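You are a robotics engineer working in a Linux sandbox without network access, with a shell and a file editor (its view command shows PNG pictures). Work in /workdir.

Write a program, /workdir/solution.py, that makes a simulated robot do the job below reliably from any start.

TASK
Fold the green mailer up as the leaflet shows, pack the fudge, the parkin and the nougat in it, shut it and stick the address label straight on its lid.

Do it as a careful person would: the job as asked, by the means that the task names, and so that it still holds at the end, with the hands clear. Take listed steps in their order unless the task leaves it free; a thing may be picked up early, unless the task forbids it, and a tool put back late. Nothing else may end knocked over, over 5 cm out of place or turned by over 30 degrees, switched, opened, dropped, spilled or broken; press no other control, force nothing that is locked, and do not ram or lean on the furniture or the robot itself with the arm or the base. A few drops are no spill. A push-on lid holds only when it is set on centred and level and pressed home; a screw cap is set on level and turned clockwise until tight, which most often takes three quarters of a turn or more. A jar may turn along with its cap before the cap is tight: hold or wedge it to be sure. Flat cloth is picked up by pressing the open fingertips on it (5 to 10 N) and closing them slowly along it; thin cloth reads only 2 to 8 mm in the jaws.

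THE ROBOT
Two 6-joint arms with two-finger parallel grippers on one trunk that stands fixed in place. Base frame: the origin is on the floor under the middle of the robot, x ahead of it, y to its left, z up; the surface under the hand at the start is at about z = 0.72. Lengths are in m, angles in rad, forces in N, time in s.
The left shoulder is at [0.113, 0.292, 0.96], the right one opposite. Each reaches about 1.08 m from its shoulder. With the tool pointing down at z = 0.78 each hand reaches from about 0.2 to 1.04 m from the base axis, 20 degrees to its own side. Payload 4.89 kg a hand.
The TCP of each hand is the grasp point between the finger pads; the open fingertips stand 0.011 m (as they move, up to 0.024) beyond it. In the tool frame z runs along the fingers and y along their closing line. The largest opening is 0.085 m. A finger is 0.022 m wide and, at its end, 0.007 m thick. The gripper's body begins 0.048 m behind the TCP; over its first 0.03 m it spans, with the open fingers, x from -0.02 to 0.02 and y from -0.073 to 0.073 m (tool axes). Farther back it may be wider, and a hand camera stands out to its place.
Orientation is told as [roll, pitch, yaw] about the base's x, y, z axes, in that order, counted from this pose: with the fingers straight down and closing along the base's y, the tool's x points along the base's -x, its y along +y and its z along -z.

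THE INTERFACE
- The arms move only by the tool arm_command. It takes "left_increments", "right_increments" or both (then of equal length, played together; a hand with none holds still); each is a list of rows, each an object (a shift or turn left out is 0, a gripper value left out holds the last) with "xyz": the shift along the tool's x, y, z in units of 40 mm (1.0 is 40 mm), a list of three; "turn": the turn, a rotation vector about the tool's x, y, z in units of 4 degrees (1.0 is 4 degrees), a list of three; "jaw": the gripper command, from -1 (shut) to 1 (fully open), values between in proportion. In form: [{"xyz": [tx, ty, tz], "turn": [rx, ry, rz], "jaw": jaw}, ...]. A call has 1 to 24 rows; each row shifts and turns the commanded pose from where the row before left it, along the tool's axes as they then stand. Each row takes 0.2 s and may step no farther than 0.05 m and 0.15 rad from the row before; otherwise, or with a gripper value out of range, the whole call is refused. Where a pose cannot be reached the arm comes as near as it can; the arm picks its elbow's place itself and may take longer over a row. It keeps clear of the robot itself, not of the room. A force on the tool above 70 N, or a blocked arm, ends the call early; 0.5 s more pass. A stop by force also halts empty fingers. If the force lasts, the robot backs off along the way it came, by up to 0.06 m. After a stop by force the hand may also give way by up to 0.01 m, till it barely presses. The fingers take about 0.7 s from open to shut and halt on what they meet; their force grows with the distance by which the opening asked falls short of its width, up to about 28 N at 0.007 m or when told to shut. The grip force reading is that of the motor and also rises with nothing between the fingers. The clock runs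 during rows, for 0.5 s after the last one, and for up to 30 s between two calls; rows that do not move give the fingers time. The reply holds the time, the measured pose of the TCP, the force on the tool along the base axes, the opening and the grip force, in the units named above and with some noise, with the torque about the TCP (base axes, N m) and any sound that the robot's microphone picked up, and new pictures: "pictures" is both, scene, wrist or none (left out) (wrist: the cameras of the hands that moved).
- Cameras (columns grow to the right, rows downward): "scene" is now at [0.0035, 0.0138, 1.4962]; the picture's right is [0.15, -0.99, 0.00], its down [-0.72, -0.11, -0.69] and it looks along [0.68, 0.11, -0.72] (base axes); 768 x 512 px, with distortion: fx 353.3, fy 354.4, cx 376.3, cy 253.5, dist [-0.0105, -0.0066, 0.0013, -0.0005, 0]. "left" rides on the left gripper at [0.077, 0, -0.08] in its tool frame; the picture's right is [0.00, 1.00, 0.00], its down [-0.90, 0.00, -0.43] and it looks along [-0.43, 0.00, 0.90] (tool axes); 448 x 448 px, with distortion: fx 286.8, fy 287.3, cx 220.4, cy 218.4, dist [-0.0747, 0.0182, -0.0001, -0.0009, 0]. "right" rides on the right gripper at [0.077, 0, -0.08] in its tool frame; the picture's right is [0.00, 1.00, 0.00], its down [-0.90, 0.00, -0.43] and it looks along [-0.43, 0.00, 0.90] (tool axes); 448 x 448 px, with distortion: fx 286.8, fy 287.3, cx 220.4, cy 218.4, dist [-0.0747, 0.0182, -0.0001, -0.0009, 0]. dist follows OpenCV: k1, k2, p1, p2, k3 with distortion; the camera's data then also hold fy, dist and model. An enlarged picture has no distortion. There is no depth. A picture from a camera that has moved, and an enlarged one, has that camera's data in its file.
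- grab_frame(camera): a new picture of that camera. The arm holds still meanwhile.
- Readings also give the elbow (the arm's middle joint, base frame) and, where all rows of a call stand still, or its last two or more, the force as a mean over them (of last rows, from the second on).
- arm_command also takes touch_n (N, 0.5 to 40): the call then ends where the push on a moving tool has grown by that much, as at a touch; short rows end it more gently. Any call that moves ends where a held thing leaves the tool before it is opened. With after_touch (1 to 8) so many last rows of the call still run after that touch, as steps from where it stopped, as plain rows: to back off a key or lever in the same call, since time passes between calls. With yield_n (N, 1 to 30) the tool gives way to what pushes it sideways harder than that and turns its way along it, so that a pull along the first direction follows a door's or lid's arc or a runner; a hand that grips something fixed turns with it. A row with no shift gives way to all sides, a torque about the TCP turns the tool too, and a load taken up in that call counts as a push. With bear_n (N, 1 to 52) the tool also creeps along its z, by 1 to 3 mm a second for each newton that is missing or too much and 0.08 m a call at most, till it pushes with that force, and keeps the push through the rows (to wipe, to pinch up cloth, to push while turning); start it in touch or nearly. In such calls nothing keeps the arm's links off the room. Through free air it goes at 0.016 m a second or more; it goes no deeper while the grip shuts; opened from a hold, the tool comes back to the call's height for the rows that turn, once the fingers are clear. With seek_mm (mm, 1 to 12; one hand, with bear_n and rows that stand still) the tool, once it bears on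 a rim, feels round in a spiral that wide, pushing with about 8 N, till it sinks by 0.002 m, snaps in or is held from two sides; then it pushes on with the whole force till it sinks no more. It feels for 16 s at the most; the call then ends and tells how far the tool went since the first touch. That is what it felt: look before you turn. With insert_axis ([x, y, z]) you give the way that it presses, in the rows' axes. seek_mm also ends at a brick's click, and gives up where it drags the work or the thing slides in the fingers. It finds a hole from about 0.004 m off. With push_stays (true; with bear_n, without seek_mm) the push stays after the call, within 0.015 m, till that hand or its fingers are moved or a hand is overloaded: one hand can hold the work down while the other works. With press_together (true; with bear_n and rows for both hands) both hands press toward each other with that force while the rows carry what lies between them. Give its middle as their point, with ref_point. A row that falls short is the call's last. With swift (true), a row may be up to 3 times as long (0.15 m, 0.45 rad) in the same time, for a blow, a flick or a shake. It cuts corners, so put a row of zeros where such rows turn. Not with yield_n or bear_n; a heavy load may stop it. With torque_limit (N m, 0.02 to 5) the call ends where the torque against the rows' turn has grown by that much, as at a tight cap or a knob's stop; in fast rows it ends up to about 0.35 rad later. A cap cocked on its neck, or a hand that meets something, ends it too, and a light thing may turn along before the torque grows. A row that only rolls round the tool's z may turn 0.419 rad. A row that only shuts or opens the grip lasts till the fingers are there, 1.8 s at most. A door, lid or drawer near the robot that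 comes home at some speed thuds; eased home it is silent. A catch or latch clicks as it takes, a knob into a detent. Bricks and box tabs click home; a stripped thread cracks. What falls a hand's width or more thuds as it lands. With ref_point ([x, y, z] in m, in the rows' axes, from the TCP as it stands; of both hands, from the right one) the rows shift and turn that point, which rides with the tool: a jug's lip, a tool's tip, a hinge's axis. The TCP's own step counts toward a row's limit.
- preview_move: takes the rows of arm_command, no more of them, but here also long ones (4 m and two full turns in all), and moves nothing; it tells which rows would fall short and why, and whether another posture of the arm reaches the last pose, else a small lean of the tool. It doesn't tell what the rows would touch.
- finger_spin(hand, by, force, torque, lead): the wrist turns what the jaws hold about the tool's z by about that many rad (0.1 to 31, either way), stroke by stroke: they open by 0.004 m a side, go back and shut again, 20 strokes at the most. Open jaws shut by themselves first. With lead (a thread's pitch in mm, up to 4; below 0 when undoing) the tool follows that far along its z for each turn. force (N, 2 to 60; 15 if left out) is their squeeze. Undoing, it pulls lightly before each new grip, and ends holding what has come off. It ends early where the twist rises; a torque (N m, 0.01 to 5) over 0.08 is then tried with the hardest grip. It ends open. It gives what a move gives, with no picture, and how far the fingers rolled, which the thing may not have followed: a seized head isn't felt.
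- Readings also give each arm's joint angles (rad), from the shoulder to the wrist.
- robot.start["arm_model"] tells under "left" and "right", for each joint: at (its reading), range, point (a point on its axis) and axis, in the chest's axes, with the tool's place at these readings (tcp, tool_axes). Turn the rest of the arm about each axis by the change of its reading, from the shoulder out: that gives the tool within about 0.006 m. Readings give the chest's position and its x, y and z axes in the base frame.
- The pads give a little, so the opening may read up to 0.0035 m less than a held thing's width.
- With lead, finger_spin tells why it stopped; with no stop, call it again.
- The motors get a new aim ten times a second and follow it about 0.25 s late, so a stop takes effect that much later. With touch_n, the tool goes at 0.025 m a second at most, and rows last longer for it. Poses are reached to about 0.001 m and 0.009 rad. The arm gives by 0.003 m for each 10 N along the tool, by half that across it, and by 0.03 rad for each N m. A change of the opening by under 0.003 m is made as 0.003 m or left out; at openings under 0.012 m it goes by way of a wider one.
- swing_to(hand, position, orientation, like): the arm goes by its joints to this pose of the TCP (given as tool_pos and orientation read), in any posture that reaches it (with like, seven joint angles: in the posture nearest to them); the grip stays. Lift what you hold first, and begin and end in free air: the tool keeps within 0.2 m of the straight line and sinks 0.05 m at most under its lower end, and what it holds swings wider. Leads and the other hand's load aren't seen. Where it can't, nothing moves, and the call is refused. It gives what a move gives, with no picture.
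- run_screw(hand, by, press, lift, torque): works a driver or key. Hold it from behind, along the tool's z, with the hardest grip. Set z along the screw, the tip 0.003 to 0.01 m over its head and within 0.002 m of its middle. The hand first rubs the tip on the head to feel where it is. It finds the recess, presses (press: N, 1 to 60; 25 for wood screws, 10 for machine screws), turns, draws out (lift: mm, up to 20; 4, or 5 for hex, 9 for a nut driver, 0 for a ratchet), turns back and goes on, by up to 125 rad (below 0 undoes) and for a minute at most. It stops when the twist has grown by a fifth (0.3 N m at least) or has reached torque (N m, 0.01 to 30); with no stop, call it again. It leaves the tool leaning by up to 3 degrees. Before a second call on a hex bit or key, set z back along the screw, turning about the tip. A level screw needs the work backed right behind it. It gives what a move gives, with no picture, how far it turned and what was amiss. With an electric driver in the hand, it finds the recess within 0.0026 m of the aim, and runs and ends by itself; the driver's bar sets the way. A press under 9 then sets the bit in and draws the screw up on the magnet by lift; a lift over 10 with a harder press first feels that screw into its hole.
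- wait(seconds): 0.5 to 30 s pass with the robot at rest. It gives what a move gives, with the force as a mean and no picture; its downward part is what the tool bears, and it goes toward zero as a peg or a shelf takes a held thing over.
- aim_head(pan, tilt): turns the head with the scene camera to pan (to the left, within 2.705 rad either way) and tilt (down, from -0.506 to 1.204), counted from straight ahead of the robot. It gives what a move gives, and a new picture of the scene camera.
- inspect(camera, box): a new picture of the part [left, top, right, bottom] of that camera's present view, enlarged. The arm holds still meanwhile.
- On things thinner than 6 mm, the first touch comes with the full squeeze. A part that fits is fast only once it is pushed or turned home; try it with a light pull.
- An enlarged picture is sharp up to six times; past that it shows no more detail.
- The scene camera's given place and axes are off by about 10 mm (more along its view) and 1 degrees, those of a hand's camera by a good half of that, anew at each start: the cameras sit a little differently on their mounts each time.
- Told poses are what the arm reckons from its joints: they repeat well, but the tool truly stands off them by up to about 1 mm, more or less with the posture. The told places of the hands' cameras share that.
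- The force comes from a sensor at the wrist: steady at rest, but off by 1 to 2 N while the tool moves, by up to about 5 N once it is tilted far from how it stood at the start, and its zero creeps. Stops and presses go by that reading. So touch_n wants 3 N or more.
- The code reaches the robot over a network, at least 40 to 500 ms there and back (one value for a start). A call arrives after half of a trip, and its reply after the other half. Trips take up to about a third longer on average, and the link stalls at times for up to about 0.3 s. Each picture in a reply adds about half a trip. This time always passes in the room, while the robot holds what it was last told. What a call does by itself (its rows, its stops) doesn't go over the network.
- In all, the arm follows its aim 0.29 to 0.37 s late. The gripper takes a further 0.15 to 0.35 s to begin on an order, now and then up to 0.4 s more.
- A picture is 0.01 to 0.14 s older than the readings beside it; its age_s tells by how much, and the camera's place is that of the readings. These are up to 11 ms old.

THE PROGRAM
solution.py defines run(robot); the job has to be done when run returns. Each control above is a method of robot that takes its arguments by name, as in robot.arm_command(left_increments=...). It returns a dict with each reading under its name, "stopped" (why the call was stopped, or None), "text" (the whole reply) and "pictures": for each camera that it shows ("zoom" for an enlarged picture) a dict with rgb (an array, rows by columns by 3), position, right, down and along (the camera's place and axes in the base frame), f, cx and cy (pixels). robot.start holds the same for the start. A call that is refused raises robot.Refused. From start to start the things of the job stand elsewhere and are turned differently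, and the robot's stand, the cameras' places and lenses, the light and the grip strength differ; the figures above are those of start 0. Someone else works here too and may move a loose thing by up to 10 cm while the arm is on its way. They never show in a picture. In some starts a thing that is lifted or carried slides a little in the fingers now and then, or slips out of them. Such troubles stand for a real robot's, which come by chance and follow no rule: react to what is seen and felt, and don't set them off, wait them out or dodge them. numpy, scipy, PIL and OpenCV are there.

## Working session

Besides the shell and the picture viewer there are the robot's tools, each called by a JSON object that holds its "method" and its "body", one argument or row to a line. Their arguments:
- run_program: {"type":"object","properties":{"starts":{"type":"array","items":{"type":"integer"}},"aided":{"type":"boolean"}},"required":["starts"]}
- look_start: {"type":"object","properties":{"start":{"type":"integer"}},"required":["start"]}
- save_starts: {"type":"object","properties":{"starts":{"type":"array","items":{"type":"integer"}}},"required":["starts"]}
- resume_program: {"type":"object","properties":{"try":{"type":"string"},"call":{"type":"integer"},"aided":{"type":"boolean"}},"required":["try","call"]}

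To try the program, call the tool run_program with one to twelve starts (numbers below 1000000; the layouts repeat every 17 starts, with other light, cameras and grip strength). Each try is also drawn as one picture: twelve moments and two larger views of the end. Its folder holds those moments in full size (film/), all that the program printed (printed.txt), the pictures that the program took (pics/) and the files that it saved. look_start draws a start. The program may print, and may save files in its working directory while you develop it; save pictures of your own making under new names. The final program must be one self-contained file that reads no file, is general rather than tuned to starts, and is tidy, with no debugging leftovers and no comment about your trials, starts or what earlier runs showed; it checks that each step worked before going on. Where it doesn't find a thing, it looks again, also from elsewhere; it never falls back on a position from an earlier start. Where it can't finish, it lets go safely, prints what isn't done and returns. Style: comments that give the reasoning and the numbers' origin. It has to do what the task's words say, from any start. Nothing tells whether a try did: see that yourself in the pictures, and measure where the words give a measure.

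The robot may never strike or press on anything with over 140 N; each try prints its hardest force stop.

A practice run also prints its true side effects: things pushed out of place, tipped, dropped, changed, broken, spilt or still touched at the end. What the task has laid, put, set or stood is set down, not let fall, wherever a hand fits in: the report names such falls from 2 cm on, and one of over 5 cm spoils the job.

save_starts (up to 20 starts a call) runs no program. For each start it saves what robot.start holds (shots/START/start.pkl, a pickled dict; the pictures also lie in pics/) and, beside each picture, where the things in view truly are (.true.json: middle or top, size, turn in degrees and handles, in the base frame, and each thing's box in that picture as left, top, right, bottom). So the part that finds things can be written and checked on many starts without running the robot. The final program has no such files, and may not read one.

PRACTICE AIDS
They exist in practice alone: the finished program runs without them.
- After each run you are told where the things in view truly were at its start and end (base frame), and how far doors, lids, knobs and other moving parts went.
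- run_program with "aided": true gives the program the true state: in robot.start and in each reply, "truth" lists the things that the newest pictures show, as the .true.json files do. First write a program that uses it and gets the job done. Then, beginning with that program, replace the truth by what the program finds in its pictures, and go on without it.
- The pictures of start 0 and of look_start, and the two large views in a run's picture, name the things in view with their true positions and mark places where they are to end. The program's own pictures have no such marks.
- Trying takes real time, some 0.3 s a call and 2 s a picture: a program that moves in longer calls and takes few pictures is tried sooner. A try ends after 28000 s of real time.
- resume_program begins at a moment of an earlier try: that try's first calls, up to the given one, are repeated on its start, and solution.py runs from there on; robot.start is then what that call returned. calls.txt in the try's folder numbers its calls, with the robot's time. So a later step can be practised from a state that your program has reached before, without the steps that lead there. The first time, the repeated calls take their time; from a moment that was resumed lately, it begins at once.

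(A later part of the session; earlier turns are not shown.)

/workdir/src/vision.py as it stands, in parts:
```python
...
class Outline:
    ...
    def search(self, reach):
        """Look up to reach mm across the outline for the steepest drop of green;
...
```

View /workdir/runs/080_start214/film.png

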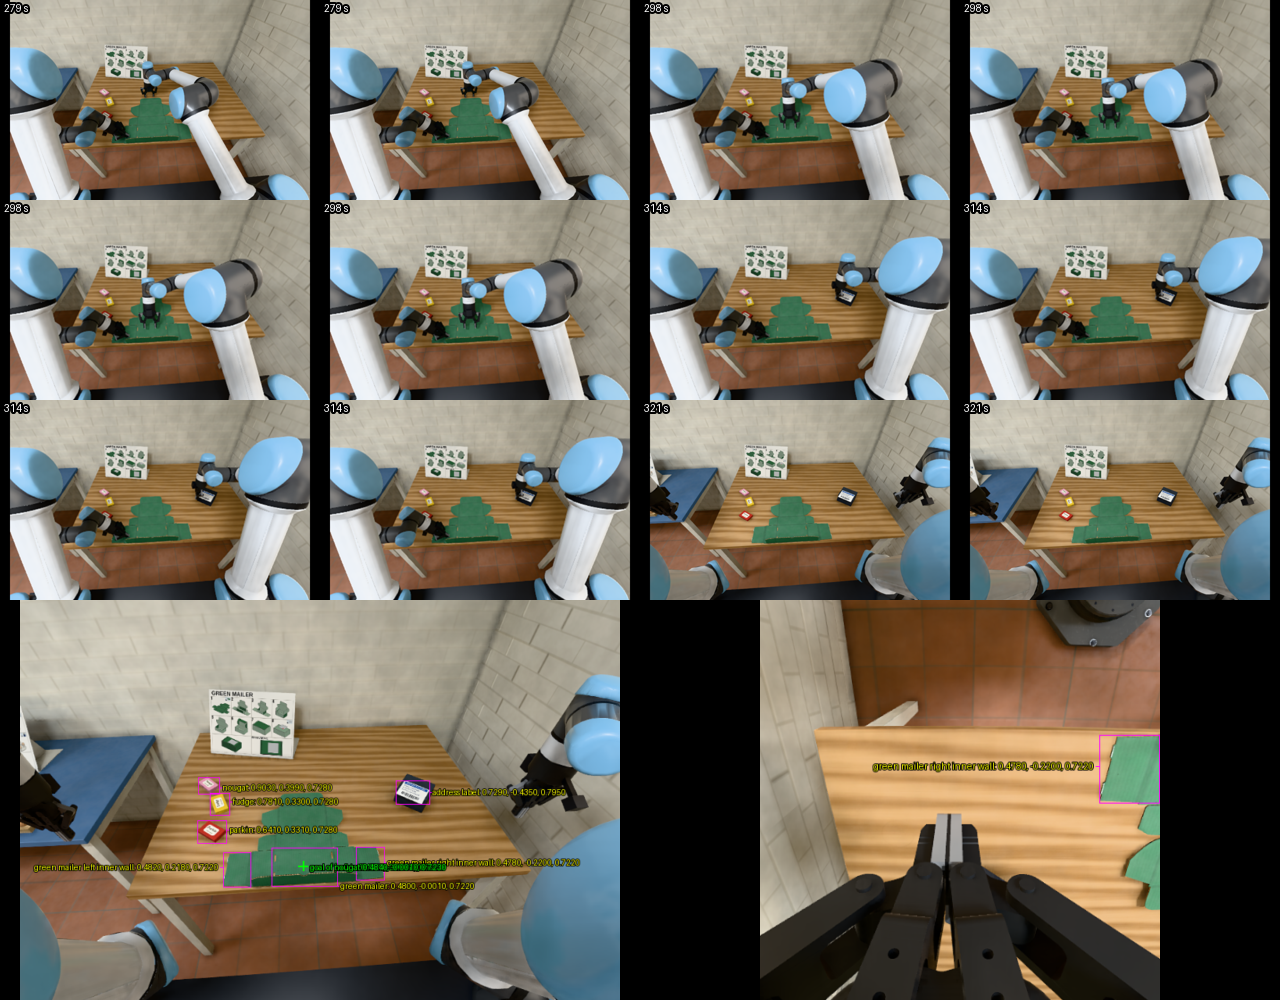

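```bash
cd /workdir && cat > tmp/e15.py <<'EOF'
import re,glob,numpy as np
rows=[]
for p in sorted(glob.glob('runs/0[5-7]*_start*/log.txt')):
    L=open(p).read().split('\n')
    for i,l in enumerate(L):
        if 'feel<pry' in l and 'STOP' in l and i+1<len(L):
            # the squeeze line follows a second feel
            nxt=[x for x in L[i+1:i+4] if x.startswith('[')]
            prv=[x for x in L[max(0,i-3):i] if x.startswith('[')]
            if len(nxt)>=2 and prv and ' pry<' in prv[-1] and ' pry<' in nxt[0]:
                def F(x): 
                    m=re.search(r'\|\w \[(.*?)\] e=\[(.*?)\] F=\[(.*?)\]',x); return [np.array(list(map(float,g.split()))) for g in m.groups()]
                kind=re.search(r'pry<take_up<(\w+)',nxt[0]).group(1)
                rows.append((p[5:-8],kind,F(prv[-1]),F(l),F(nxt[0]),F(nxt[1])))
for kind in ('raise_back','raise_side','raise_front'):
    R=[r for r in rows if r[1]==kind]
    print(kind,len(R))
    def out(r,k):
        d=r[k][2]-r[2][2]; return np.hypot(d[0],d[1]),d[2]
    for k,n in((4,'squeezed'),(5,'lifted')):
        a=np.array([out(r,k) for r in R]); print('  ',n,'side',np.percentile(a[:,0],[0,2,10,50,90,100]).round(1),'up',np.percentile(a[:,1],[0,2,10,50,90,98,100]).round(1))
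    a=np.array([r[2][2][2] for r in R]); print('   free z force',np.percentile(a,[0,10,50,90,98,100]).round(1))
    a=np.array([r[2][0][2] for r in R]); print('   free z',np.percentile(a,[0,10,50,90,100]).round(1))
    for r in R:
        if out(r,4)[0]<5 or out(r,4)[1]>2 or r[2][2][2]>2.5: print('     ',r[0],*[f'{x[0]}{x[2]}' for x in r[2:]])
EOF
python3 tmp/e15.py 2>&1 | cut -c1-230 | head -70; grep -h -A14 '===== 4 the left ears' runs/07[0-8]*/log.txt | grep -o ' l=[-0-9]*' | sort | uniq -c
```

```text
raise_back 62
   squeezed side [2.3 3.7 6.3 7.3 8.6 9.7] up [-2.3 -1.4 -1.  -0.2  0.5  0.6  1.2]
   lifted side [ 0.8  1.1  5.9  7.2  8.4 10.7] up [-4.7 -2.1 -1.7 -0.6  0.5  0.9  1.1]
   free z force [-0.7 -0.3  0.3  1.3  2.3  2.9]
   free z [-0.5 -0.1  0.4  1.   1.4]
      052_start27 [-1.140e+01  3.515e+02 -1.000e-01][ 0.  -0.8  2.1] [-1.160e+01  3.465e+02 -2.000e-01][-0.9 -0.   1.2] [-1.110e+01  3.446e+02 -3.000e-01][-0.2  2.4  2.7] [-13.2 342.   11. ][-0.9 -0.5  0. ]
      052_start27 [-1.260e+01  3.507e+02 -3.000e-01][-0.2 -0.1  1.1] [-1.220e+01  3.452e+02 -3.000e-01][-0.8 -0.6  1.6] [-1.210e+01  3.439e+02 -2.000e-01][-0.9  2.1  2.3] [-1.190e+01  3.438e+02 -2.000e-01][-0.8 -0.7  1.2]
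      078_start215 [-10.7 352.8  -0. ][ 0.2 -1.9  2.9] [-1.030e+01  3.428e+02  2.000e-01][-0.1  2.1  0.5] [-9.900e+00  3.425e+02  3.000e-01][-0.7  7.5  0.6] [-11.2 340.9  12. ][-0.5  8.8 -1.8]
raise_side 92
   squeezed side [0.2 0.4 0.8 8.  8.9 9.5] up [-2.5 -1.9 -1.2  0.3  1.5  2.8  2.9]
   lifted side [0.3 0.6 1.  5.4 6.9 8. ] up [-2.2 -1.9 -1.2 -0.   1.   1.4  1.7]
   free z force [-0.8 -0.4  0.3  1.3  2.2  2.7]
   free z [-0.2  0.2  0.4  0.9  1.2]
      066_start37 [ 2.792e+02 -1.820e+01  2.000e-01][-1.1  0.4 -0.4] [269.3 -18.8   0.3][-2.  -0.4 -0.9] [267.2 -18.5   0.4][ 0.1  0.5 -0.3] [267.2 -18.7   0.4][-0.1  0.5 -0.7]
      066_start38 [-278.9  -18.2    0.4][-0.   0.4  0.3] [-277.7  -18.9    0.4][-0.3  0.6  0.3] [-2.756e+02 -1.850e+01  2.000e-01][-0.8  0.6  1. ] [-268.8  -19.2    0.7][-1.2  1.  -0.1]
      066_start39 [278.9 -18.9   0.5][0.8 0.4 0.1] [272.9 -18.9   1.1][0.8 0.  0.3] [270.8 -18.5   0.6][ 0.8 -0.3  0.7] [261.9 -18.9   0.8][ 1.8 -0.5 -0.2]
      066_start40 [279.1 -19.    0.7][0.1 0.7 0.3] [277.2 -19.4   0.5][ 0.3  0.2 -0.1] [274.4 -18.8   0.4][0.2 0.  0.1] [271.9 -19.    0.3][0.1 0.3 0.5]
      066_start40 [274.4 -18.8   0.4][0.2 0.  0.1] [271.9 -19.    0.3][0.1 0.3 0.5] [268.7 -18.7   0.6][0.4 0.6 0.4] [268.  -18.5   0.5][1.  1.1 0.1]
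      066_start43 [-2.792e+02 -1.880e+01 -2.000e-01][ 0.4 -0.1  1.4] [-271.6  -19.3    0.3][-0.5  0.3 -0.5] [-268.7  -18.7    0.3][ 0.2 -0.2 -0.7] [-2.682e+02 -1.900e+01  2.000e-01][-0.8  0.8 -0.5]
      066_start50 [278.8 -18.7   0.5][ 1.1 -0.8  2. ] [275.8 -18.5   0.7][0.3 0.2 0.1] [272.9 -18.9   0.7][0.9 0.  0.3] [268.5 -18.7   0.6][ 1.   0.2 -0.2]
      076_start1003 [279.2 -18.2   0.7][-0.7 -0.2  0.5] [272.9 -18.2   0.7][ 0.5 -0.6  1.3] [270.7 -19.    1. ][ 0.2 -0.5 -0.7] [267.9 -19.    0.7][ 0.  -0.4 -0.1]
      076_start1003 [-2.79e+02 -1.85e+01  2.00e-01][ 0.8 -1.4  2.7] [-269.8  -19.3    0.9][-0.7  0.7  0. ] [-269.1  -19.     0.6][-8.4  0.1  0.2] [-267.1  -17.4   13. ][-4.3 -0.5  0.8]
      076_start1010 [279.  -19.1   0.6][-0.5 -0.   0.2] [278.4 -19.1   0.5][0.1 0.  0.3] [ 2.76e+02 -1.94e+01  2.00e-01][1.  0.1 0.8] [267.3 -19.3   0.4][ 1.7  0.9 -0.2]
      076_start1017 [279.4 -18.5   0.9][ 0.4 -0.1  0. ] [270.7 -18.6   0.6][ 0.1 -0.2 -0.3] [268.4 -17.9   0.4][0.7 0.3 0.5] [267.9 -18.8   1. ][ 0.9  0.6 -0.5]
      076_start1042 [278.8 -18.5   0.7][0.  0.  0.6] [267.6 -18.8   0.9][ 0.5 -0.2  2.7] [266.5 -18.6   1. ][ 6.2 -0.4  3.5] [265.  -17.1  12.9][ 4.9 -0.1  0.9]
      076_start4 [ 2.783e+02 -1.950e+01  1.000e-01][0.6 0.  0.7] [275.4 -19.5   0.4][-1.   0.7 -0.3] [ 2.725e+02 -1.970e+01  2.000e-01][0.6 0.5 1.2] [269.7 -19.3   0.4][-0.1 -0.  -0.5]
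      076_start4 [ 2.725e+02 -1.970e+01  2.000e-01][0.6 0.5 1.2] [269.7 -19.3   0.4][-0.1 -0.  -0.5] [ 2.673e+02 -1.920e+01  2.000e-01][ 1.6 -0.2  0. ] [267.3 -19.6   0.3][ 1.4  0.6 -0.1]
      076_start46 [279.  -18.9   0.4][-0.5 -0.4  0.5] [276.4 -19.    0.6][-0.3 -0.4 -0.1] [ 2.735e+02 -1.860e+01  2.000e-01][-0.3 -0.8  0. ] [272.7 -19.3   0.7][-0.2 -0.3  0.8]
      076_start46 [ 2.735e+02 -1.860e+01  2.000e-01][-0.3 -0.8  0. ] [272.7 -19.3   0.7][-0.2 -0.3  0.8] [270.6 -18.5   0.4][ 2.2 -0.5  1.4] [270.5 -18.8   0.8][ 0.8  0.2 -0.1]
      076_start6 [278.9 -18.4   0.7][ 0.  -0.5 -0.3] [272.3 -18.6   0.3][ 0.3 -0.2 -0.2] [269.8 -17.8   0.6][ 0.7 -0.3 -0.4] [267.4 -18.2   0.4][ 1.2  0.3 -0.4]
      078_start214 [278.8 -19.1   1. ][0.4 0.5 0.2] [267.3 -19.    1.6][0.9 2.1 1.9] [267.  -19.1   1.9][6.4 2.4 3.1] [264.5 -17.4  13.5][6.1 2.1 1.1]
      078_start215 [ 2.79e+02 -1.84e+01  1.00e-01][ 0.  -1.6  2. ] [ 2.756e+02 -1.820e+01  2.000e-01][ 0.2 -0.1  1.5] [273.1 -18.9   0.3][ 0.2 -0.4  0.2] [272.2 -18.7   0.5][ 0.3 -0.5  0. ]
      078_start215 [273.1 -18.9   0.3][ 0.2 -0.4  0.2] [272.2 -18.7   0.5][ 0.3 -0.5  0. ] [269.6 -17.8   0.4][ 0.5 -0.3 -0.2] [269.3 -18.2  -0. ][1.1 0.1 1.4]
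      078_start216 [-278.4  -19.2    0.3][ 0.1 -0.3  0.8] [-275.7  -19.5    0.4][-0.4 -0.9  0.4] [-273.1  -18.9    0.4][-0.7 -0.8  1. ] [-269.2  -19.4    0.6][-0.8 -0.2  0.1]
      078_start219 [278.5 -18.4   0.5][-0.3  0.1  0.7] [275.8 -19.4   0.7][ 0.6 -0.3  0.3] [ 2.73e+02 -1.87e+01  2.00e-01][ 0.7 -0.6  0.1] [268.7 -18.8   1.4][ 1.9 -1.   2.4]
      078_start219 [ 2.73e+02 -1.87e+01  2.00e-01][ 0.7 -0.6  0.1] [268.7 -18.8   1.4][ 1.9 -1.   2.4] [267.6 -18.5   1.3][ 8.2 -0.2  2.9] [265.6 -17.1  12.8][ 6.4  1.9 -0.7]
      078_start220 [278.7 -19.    0.4][ 0.4 -0.2  0.7] [274.6 -19.    0.5][ 0.6 -0.4 -0.3] [271.  -18.8   0.4][ 1.1 -1.1  2.4] [269.1 -19.1   1.1][ 1.5 -0.2  0. ]
raise_front 69
   squeezed side [ 0.3  0.6  3.9  9.2 11.1 12.7] up [-2.4 -1.1 -0.9  0.1  2.6  3.2  7.1]
   lifted side [ 0.2  0.4  1.8  9.5 11.1 12.1] up [-3.4 -3.2 -2.2 -1.4 -0.1  1.3  3.1]
   free z force [-0.6 -0.2  0.2  1.1  2.2  2.2]
   free z [-0.5 -0.   0.4  1.1  1.6]
      051_start17 [   8.2 -160.     0.6][ 0.   0.  -0.1] [   7.8 -150.7    0.4][ 0.3 -1.5  0.9] [   7.3 -149.8    0.6][  0.3 -10.7   2.7] [   7.  -148.4    5.8][-2.3 -9.8 -1.4]
      051_start30 [  -9.5 -159.5    0.2][-0.5  0.2  0.5] [  -9.7 -151.7    0. ][-0.5 -1.2  0.4] [-9.800e+00 -1.511e+02  1.000e-01][ -0.1 -10.9   2.9] [  -9.7 -149.7    6.2][  0.9 -10.4  -0.7]
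      052_start17 [  -9.1 -159.8    0.9][-0.1  0.  -0.1] [  -9.  -150.8    0.6][-0.1 -2.   0.5] [  -9.4 -150.3    0.7][ -0.1 -12.7   2.5] [  -8.7 -148.6    5.8][-0.5 -7.9 -1.3]
      052_start28 [ -10.2 -160.1    0.4][-0.3 -0.7 -0.2] [ -10.1 -151.2    0.7][ 0.7 -2.5 -0.5] [ -10.3 -150.5    0.4][  0.7 -12.3   2.6] [  -8.9 -150.     5.9][  0.6 -12.4  -1. ]
      052_start30 [  -9.6 -159.4    0.3][-0.5  0.3  0.1] [  -9.7 -151.4    0.2][-0.3 -1.1  1.6] [  -9.8 -150.9    0.2][ -0.5 -11.2   3.1] [  -9.5 -149.9    5.9][  1.6 -10.3   0.8]
      052_start31 [  -9.6 -159.8    0.4][-0.1  0.2  0.2] [  -9.8 -150.7    0. ][-0.5 -0.5  1.2] [  -9.5 -150.2    0. ][-1.4 -8.6  3.1] [  -8.5 -149.1    5.7][-0.2 -7.3 -1.5]
      052_start33 [   9.2 -160.3    0.5][ 0.2 -0.1  1.1] [   9.7 -153.6    0.3][-0.4  0.4  1.4] [   9.6 -150.9    0.3][ 0.9 -3.7  2.5] [   9.  -148.5    6.8][-0.  -0.7 -0.1]
      055_start31 [  -9.7 -158.5    0.6][-0.2 -0.1 -0.1] [  -9.4 -153.8    0.3][-0.5  1.   1.5] [  -9.3 -150.8    0.4][-0.  -2.  -0.1] [  -9.4 -150.6    0.2][-0.6 -1.9  0.3]
      055_start31 [  -9.3 -150.8    0.4][-0.  -2.  -0.1] [  -9.4 -150.6    0.2][-0.6 -1.9  0.3] [  -9.4 -149.7    0.3][ -1.8 -10.3   3.2] [  -8.3 -148.3    5.7][-0.9 -7.8 -2. ]
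      066_start45 [-9.200e+00 -1.604e+02  1.000e-01][-0.3 -0.2 -0.6] [  -9.4 -157.2    0.7][ 0.2  0.5 -0.2] [  -9.4 -153.4   -0. ][-0.1 -0.   0.6] [  -9.8 -150.5    1. ][ 0.5 -0.6  2.5]
      066_start45 [  -9.4 -153.4   -0. ][-0.1 -0.   0.6] [  -9.8 -150.5    1. ][ 0.5 -0.6  2.5] [  -8.8 -146.6    2.6][ 1.2 -4.1  7.7] [  -8.7 -145.5    7.3][-0.2  0.2  0.4]
      066_start45 [ -10.8 -159.5    0.3][0.3 0.3 0.1] [  -9.9 -153.1    0.3][-0.2  0.1  1.2] [  -9.8 -150.6    0.6][-0.6 -3.6  0.8] [  -9.5 -148.9    6.9][-0.1 -0.5  0.3]
      066_start51 [   8.3 -159.3    0.5][0.6 0.2 0. ] [   8.4 -151.5    0.4][ 0.2 -1.4  0.6] [   8.5 -150.5    0.4][ -0.  -10.9   2.6] [   8.  -149.7    5.9][-1.3 -8.5 -2.1]
      076_start1003 [  -9.5 -159.7    0.3][ 0.1 -0.1 -0.2] [  -9.5 -151.3    0.2][ 0.3 -1.8  0.3] [  -9.8 -149.8    0.4][ -1.3 -10.6   2.4] [  -8.9 -149.     5.3][ 0.8 -8.7 -0.2]
      076_start1017 [  -9.2 -158.8    0.9][-0.1 -0.2  0.8] [  -9.2 -156.2    0.4][-0.7  0.4  0.6] [  -9.8 -152.1    0.3][-0.6 -0.7 -0.3] [  -9.1 -151.4    0.5][-1.5 -1.2  0.4]
      076_start1017 [  -9.8 -152.1    0.3][-0.6 -0.7 -0.3] [  -9.1 -151.4    0.5][-1.5 -1.2  0.4] [  -8.8 -150.9    0.5][-1.6 -9.   2.1] [  -8.7 -149.4    5.9][-0.5 -8.7 -1.3]
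      078_start215 [  -9.4 -160.4    0.4][-0.4  0.1  0.3] [  -9.4 -159.9    0.8][-0.5 -0.1  0.2] [  -8.9 -156.5    0.3][ 0.1 -0.   0.5] [  -9.7 -154.4    0.7][-0.2  0.   0.2]
      078_start215 [  -8.9 -156.5    0.3][ 0.1 -0.   0.5] [  -9.7 -154.4    0.7][-0.2  0.   0.2] [  -9.4 -150.5    0.3][ 0.9 -1.8  2.2] [  -9.4 -150.2    0.3][ 0.4 -2.2  1.9]
      078_start218 [  -9.  -159.1   -0. ][ 0.2 -0.4 -0.1] [  -9.2 -154.3   -0.3][-0.   0.1  0.6] [  -9.2 -152.    -0.3][-0.2 -2.8  1.5] [  -9.2 -151.6   -0.3][-0.6 -1.6  1. ]
      078_start218 [  -9.2 -152.    -0.3][-0.2 -2.8  1.5] [  -9.2 -151.6   -0.3][-0.6 -1.6  1. ] [  -9.1 -151.4   -0.2][ -0.2 -12.1   4.1] [  -8.8 -150.     5.3][-0.3 -8.9 -1.5]
      078_start220 [  -8.4 -159.8    0.4][ 0.1 -0.6  1.4] [  -8.5 -151.2    0.5][-0.4 -1.7  1.7] [  -8.2 -150.6    0.5][ -1.3 -11.6   3.5] [  -8.1 -149.9    5.8][  0.6 -10.6  -0.2]
```

```bash
cd /workdir && for f in runs/07[68]_*/log.txt; do awk '/===== 4/{s=1} /===== 8/{s=0} s&&/see:/' $f | grep -o "'l': -*[0-9]*\| l=-*[0-9]*" | tr -d "\n'" ; echo; done | head -24; sed -n '/===== 5/,/===== 6/p' runs/078_start215/log.txt | cut -c1-250 | head -40
```

```text
l: 2l: 0l: 0l: 0
l: 1l: 0l: 0l: 0
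l: 2l: 0l: 0l: 0
l: 2l: 0l: 0l: 0
l: 2l: 1l: 1l: 1
l: 1l: 1l: 1l: 1
l: 1l: 1l: 1l: 1
l: 0l: 1l: 1l: 1
l: 1l: 1l: 1l: 1
l: 1l: 0l: 0l: 0
l: 2l: 1l: 1l: 1
l: 2l: 1l: 1l: 1
l: 2l: 2l: 2l: 2
l: 2l: 1l: 1l: 1l: 1l: 1
l: 2l: 1l: 1l: 1
l: 2l: 1l: 1l: 1
l: 1l: 0l: 0l: 0
l: 2l: 1l: 1l: 1
l: 2l: 1l: 1l: 1
l: 2l: 1l: 1l: 1
===== 5 the right ears (call 136, 287s)
[137 290s] travel<onto_mailer<pin |l [-45.1 -3. 100.7] e=[-0.1 -1.1 0.7] F=[-0. 0.2 -0.4] o=0.0 bw=74 fw=78 lbe=75 lfe=87 box=[1. 0. 1.],0.5,0
** [138] check: ('[483.7  -3.1 720. ] -93.5', 'true-found [ 0.3 -0.9  1. ] 0.5 tilt 0')
[139 295s] come_down<onto_mailer<pin |l [-45.2 -2.3 12.9] e=[-0.3 -0.5 0.3] F=[0.2 0.7 0.4] o=0.0 bw=74 fw=78 lbe=75 lfe=87 box=[1. 0. 1.],0.5,0
[140 297s] feel<press<pin STOP |l [-45.1 -2.1 4.3] e=[-0.3 -0.3 -0. ] F=[0.2 0.4 0.6] o=0.0 bw=74 fw=78 lbe=75 lfe=87 box=[1. 0. 1.],0.5,0
[141 298s] press<pin<pin_base |l [-45. -2.3 3.6] e=[-0. -0.5 11.8] F=[-2.6 -6.9 30.9] o=0.0 bw=74 fw=78 lbe=75 lfe=87 box=[1. 0. 1.],0.5,0
[142 299s] hold_down<press<pin |l [-45. -2.3 3.6] e=[-0. -0.5 11.8] F=[-2.4 -7.2 30.7] o=0.0 bw=74 fw=78 lbe=75 lfe=87 box=[1. 0. 1.],0.5,0
** [143] check: ('[483.6  -3.6 720. ] -93.4', 'true-found [ 0.4 -0.4  1. ] 0.4 tilt 0')
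[144 302s] travel<fold_ears<work |r [204.6 -87.4 72.4] e=[ 0.5 -0.5 0.7] F=[-1.6 0.7 -1.5] o=0.0 bw=74 fw=78 lbe=75 lfe=87 box=[0. 0. 1.],0.4,0
   [145]> stopped in row 17 (left hand): the force on the tool passed its limit at 70 N (the readings are from after the stop); the commanded pose is now the measured one
!! Missed: a hand was overloaded
[146 307s] insist<let_up<withdraw |l [-46.5 -1.2 22.8] e=[ 0.1 -0.3 -1.5] F=[-0. 0.4 -0.3] o=0.0 bw=73 fw=86 lbe=75 lfe=86 rfe=74 box=[-17. 6. 2.],-0.6,0
[147 308s] insist<let_up<withdraw |r [108.5 -17.5 42. ] e=[ 0.4 0.1 -0.2] F=[-0.4 0.2 -2.3] o=0.0 bw=73 fw=83 lbe=75 lfe=86 rfe=65 box=[-25. 11. 1.],-0.6,0
[148 312s] travel<park<withdraw |l [-517.3 -115.3 300.4] e=[ 0.4 -0.7 0.4] F=[0.1 1.2 0.4] o=0.0 |r [520. -51.9 299.8] e=[-0.5 0.8 -0.2] F=[-0.7 -0.3 -0.3] o=0.0 box=[-27. 12. 1.],-1.6,0
** [149] see: (np.float32(0.96), (('[496.9  24.3 720. ] -94.6', 'true-found [ 0.1 -1.3  1. ] -0.4 tilt 0'), {'f': 83, 'b': 72, 'l': 1, 'lfe': 83, 'lbe': 76, 'rfe': 0, 'rbe': -2}, ''))
[150 316s] travel<onto_mailer<drag |l [-58.9 -64.6 100.7] e=[ 1.1 -0.7 0.5] F=[0.2 0.4 0.2] o=60.8 bw=73 fw=82 lbe=75 lfe=86 rfe=49 box=[1. 0. 1.],-0.4,0
** [151] check: ('[496.8  24.  720. ] -94.5', 'true-found [ 0.2 -1.   1. ] -0.5 tilt 0')
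[152 320s] come_down<onto_mailer<drag |l [-60.2 -63.9 37.3] e=[ 0.2 -0. -0.2] F=[0.2 0.5 0.6] o=60.8 bw=73 fw=82 lbe=75 lfe=86 rfe=49 box=[1. 0. 1.],-0.5,0
[153 322s] jaws<drag<put_back |l [-60.2 -63.8 31.8] e=[ 0.2 -0. -0.1] F=[-0. 0.6 0.4] o=2.7 bw=72 fw=90 lbe=75 lfe=86 rfe=49 box=[-0. 0. 2.],-0.5,0
[154 323s] drag<put_back<work |l [-29.3 -83.3 32. ] e=[ 0.3 -0.1 0.1] F=[-0.3 1.2 0.1] o=2.7 bw=72 fw=89 lbe=75 lfe=86 rfe=49 box=[ 26. -15. 2.],4.5,0
[155 324s] jaws<drag<put_back |l [-29. -83.4 37.9] e=[ 0.6 -0.1 0.4] F=[0.1 0.5 0.1] o=60.8 bw=72 fw=84 lbe=75 lfe=86 rfe=49 box=[ 26. -15. 1.],4.5,0
** [155] drag: 
[156 328s] travel<park<see |l [-520.2 -80.8 300. ] e=[ 0.1 -1.2 -0. ] F=[0.2 0.5 0.2] o=0.0 box=[1. 0. 1.],-0.0,0
** [157] see: (np.float32(0.97), (('[479.8   0.4 720. ] -90.0', 'true-found [ 0.2 -1.4  1. ] 0.0 tilt 0'), {'f': 84, 'b': 72, 'l': 1, 'lfe': 83, 'lbe': 76, 'rfe': 0, 'rbe': -2}, ''))
[158 332s] travel<onto_mailer<pin |l [-44.8 -2.3 100.6] e=[ 0.2 -0.2 0.6] F=[0.1 0.5 0. ] o=0.0 bw=72 fw=84 lbe=75 lfe=86 rfe=49 box=[1. 0. 1.],0.0,0
** [159] check: ('[479.8   0.1 720. ] -90.0', 'true-found [ 0.2 -1.1  1. ] 0.0 tilt 0')
[160 337s] come_down<onto_mailer<pin |l [-44.8 -1.3 12.6] e=[0.4 0.6 0. ] F=[ 0.5 0.9 -0.1] o=0.0 bw=72 fw=84 lbe=75 lfe=86 rfe=49 box=[1. 0. 1.],0.0,0
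[161 339s] feel<press<pin STOP |l [-45.2 -1.4 4.3] e=[ 0. 0.5 -0. ] F=[-0. 1.2 0.9] o=0.0 bw=72 fw=84 lbe=75 lfe=86 rfe=49 box=[1. 0. 1.],0.0,0
[162 340s] press<pin<pin_base |l [-45.3 -1.3 3.6] e=[ 0. 0.6 11.8] F=[-2.7 -6.9 31.5] o=0.0 bw=72 fw=84 lbe=75 lfe=86 rfe=49 box=[1. 0. 1.],0.0,0
[163 340s] hold_down<press<pin |l [-45.3 -1.3 3.6] e=[ 0. 0.6 11.8] F=[-2.2 -6.7 30.6] o=0.0 bw=72 fw=84 lbe=75 lfe=86 rfe=49 box=[1. 0. 1.],0.0,0
** [164] check: ('[479.8  -0.1 720. ] -90.0', 'true-found [ 0.2 -0.9  1. ] -0.0 tilt 0')
[165 344s] travel<fold_ears<work |r [204.3 -92. 68.5] e=[ 0.2 0.8 -0.4] F=[-1.4 0.4 -1.1] o=0.0 bw=72 fw=84 lbe=75 lfe=86 rfe=49 box=[1. 0. 1.],-0.0,0
[166 350s] fold_ears<work<ears |r [ 70.6 -31.3 28.3] e=[ 0.6 0.4 -0.6] F=[ 0.6 1. -1.3] o=0.0 bw=72 fw=80 lbe=75 lfe=86 rfe=144 box=[1. 0. 1.],-0.0,0
[168 361s] fold_ears<work<ears |r [215.9 -28.8 98. ] e=[ 0.3 0.5 -1.2] F=[-1.1 0.4 -2.3] o=0.0 bw=72 fw=79 lbe=75 lfe=86 rfe=86 box=[1. 0. 1.],-0.0,0
[169 364s] travel<fold_ears<work |r [204.3 98.2 64.4] e=[ 0.3 0.4 -0.6] F=[-1.3 1.7 -6.2] o=0.0 bw=72 fw=79 lbe=75 lfe=86 box=[1. 0. 1.],-0.0,0
[170 370s] fold_ears<work<ears |r [69.7 39.3 33.7] e=[ 0.6 -0.2 -1. ] F=[-0.2 0.6 -1.3] o=0.0 bw=72 fw=79 lbe=75 lfe=86 rbe=147 rfe=86 box=[1. 0. 1.],-0.0,0
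[172 381s] fold_ears<work<ears |r [215.5 35.1 104.7] e=[ 0.5 -0.6 -1.2] F=[-1.9 1.9 -5.5] o=0.0 bw=71 fw=79 lbe=75 lfe=86 rbe=87 box=[1. 0. 1.],-0.0,0
[173 382s] insist<let_up<fold_ears |l [-45.4 -1.2 22.6] e=[ 0. 0.7 -1. ] F=[ 0.3 0.4 -0.3] o=0.0 bw=71 fw=79 lbe=75 lfe=86 box=[1. 0. 1.],-0.0,0
[174 387s] travel<park<see |l [-518.9 -80.1 301. ] e=[ 1.3 -0.5 1. ] F=[ 0.1 0.6 -0.1] o=0.0 |r [519.5 -80.7 300.1] e=[-0.3 -0.8 0.1] F=[-0.7 -0.5 -0.1] o=0.0 box=[1. 0. 1.],-0.0,0
** [175] see: (np.float32(0.98), (('[480.3   0.  720. ] -90.1', 'true-found [-0.3 -1.   1. ] 0.1 tilt 0'), {'f': 79, 'b': 70, 'l': 1, 'lfe': 83, 'lbe': 76, 'rfe': 85, 'rbe': 87}, ''))
```

{"method": "resume_program", "body": {
  "try": "077_start214",
  "call": 148,
  "aided": true
}}

```text
start 214: the program ran to its end; ended at 283 s after 1 calls; force stops 0; side effects: tuck box left side is still touched; picture: runs/082_start214/film.png
truly, at the start (base frame, m): green mailer middle [0.725, -0.116, 0.721], turned -1.0 degrees; fudge middle [0.934, 0.023, 0.728], turned 6.0 degrees; green mailer inside top [0.725, -0.112, 0.723], turned -1.0 degrees; parkin middle [0.958, 0.163, 0.728], turned -121.0 degrees; nougat middle [0.903, 0.399, 0.728], turned -135.0 degrees; address label middle [0.729, -0.435, 0.795], turned -129.0 degrees; green mailer tuck flap middle [0.732, 0.179, 0.721], turned to -0.0 degrees (shut 90.0, open 0.0); label feeder middle [0.758, -0.458, 0.757], turned -129.0 degrees; green mailer left lid wing middle [0.61, 0.087, 0.721], turned to 0.0 degrees (shut 90.0, open 0.0); green mailer lid middle [0.73, 0.084, 0.721], turned to -0.0 degrees (shut 90.0, open 0.0); green mailer front wall middle [0.722, -0.216, 0.721], turned to 0.0 degrees (shut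 90.0, open 0.0); green mailer left front ear middle [0.594, -0.212, 0.721], turned to -0.0 degrees (shut 90.0, open 0.0); green mailer right front ear middle [0.851, -0.218, 0.721], turned to -0.0 degrees (shut 90.0, open 0.0); green mailer left back ear middle [0.599, -0.014, 0.721], turned to 0.0 degrees (shut 90.0, open 0.0); green mailer back wall middle [0.727, -0.015, 0.721], turned to -0.0 degrees (shut 90.0, open 0.0); green mailer right lid wing middle [0.849, 0.081, 0.721], turned to 0.0 degrees (shut 90.0, open 0.0)
truly, at the end (base frame, m): green mailer middle [0.48, -0.001, 0.722], turned -90.0 degrees; fudge middle [0.781, 0.33, 0.728], turned 24.0 degrees; green mailer inside top [0.484, -0.001, 0.723], turned -90.0 degrees; parkin middle [0.641, 0.331, 0.728], turned -125.0 degrees; nougat middle [0.903, 0.399, 0.728], turned -135.0 degrees; green mailer left wall top middle [0.481, 0.178, 0.721], turned to 0.7 degrees (shut 90.0, open 0.0); green mailer left outer wall middle [0.481, 0.139, 0.721], turned to -0.1 degrees (shut 90.0, open 0.0); green mailer tuck flap middle [0.775, -0.003, 0.722], turned to 0.0 degrees (shut 90.0, open 0.0); green mailer left front ear middle [0.412, 0.128, 0.756], turned to -0.9 degrees (shut 90.0, open 0.0); green mailer left inner wall middle [0.481, 0.218, 0.722], turned to 0.0 degrees (shut 90.0, open 0.0); green mailer left back ear middle [0.58, 0.127, 0.722], turned to 0.2 degrees (shut 90.0, open 0.0); green mailer lid middle [0.68, -0.002, 0.722], turned to 0.0 degrees (shut 90.0, open 0.0); green mailer front wall middle [0.412, -0.001, 0.758], turned to 83.5 degrees (shut 90.0, open 0.0); green mailer left lid wing middle [0.681, 0.117, 0.722], turned to 0.2 degrees (shut 90.0, open 0.0); green mailer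 right lid wing middle [0.68, -0.122, 0.722], turned to 0.0 degrees (shut 90.0, open 0.0); green mailer back wall middle [0.581, -0.002, 0.722], turned to -0.0 degrees (shut 90.0, open 0.0)
truly, parts that move: green mailer tuck flap turns from 90 (shut) to 0 (open) degrees: -0 at the start, -0 to -0 on the way, 0 at the end; green mailer left lid wing turns from 90 (shut) to 0 (open) degrees: 0 at the start, 0 to 0.2 on the way, 0.2 at the end; green mailer lid turns from 90 (shut) to 0 (open) degrees: -0 at the start, -0 to -0 on the way, 0 at the end; green mailer front wall turns from 90 (shut) to 0 (open) degrees: 0 at the start, 0 to 83.5 on the way, 83.5 at the end; green mailer left front ear turns from 90 (shut) to 0 (open) degrees: -0 at the start, -0.9 to -0 on the way, -0.9 at the end; green mailer right front ear turns from 90 (shut) to 0 (open) degrees: -0 at the start, -0 to -0 on the way, -0 at the end; green mailer left back ear turns from 90 (shut) to 0 (open) degrees: 0 at the start, 0 to 0.2 on the way, 0.2 at the end; green mailer back wall turns from 90 (shut) to 0 (open) degrees: -0 at the start, -0 to -0 on the way, -0 at the end
t 282.4
right_tool_pos [0.8232, 0.0024, 0.751]
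right_wrist_force [0.4, 0.5, 0.4]
right_opening 0.0556
{' left wall top': 0.7, 'left front ear': -0.9, 'ler front wall': 83.5}
```

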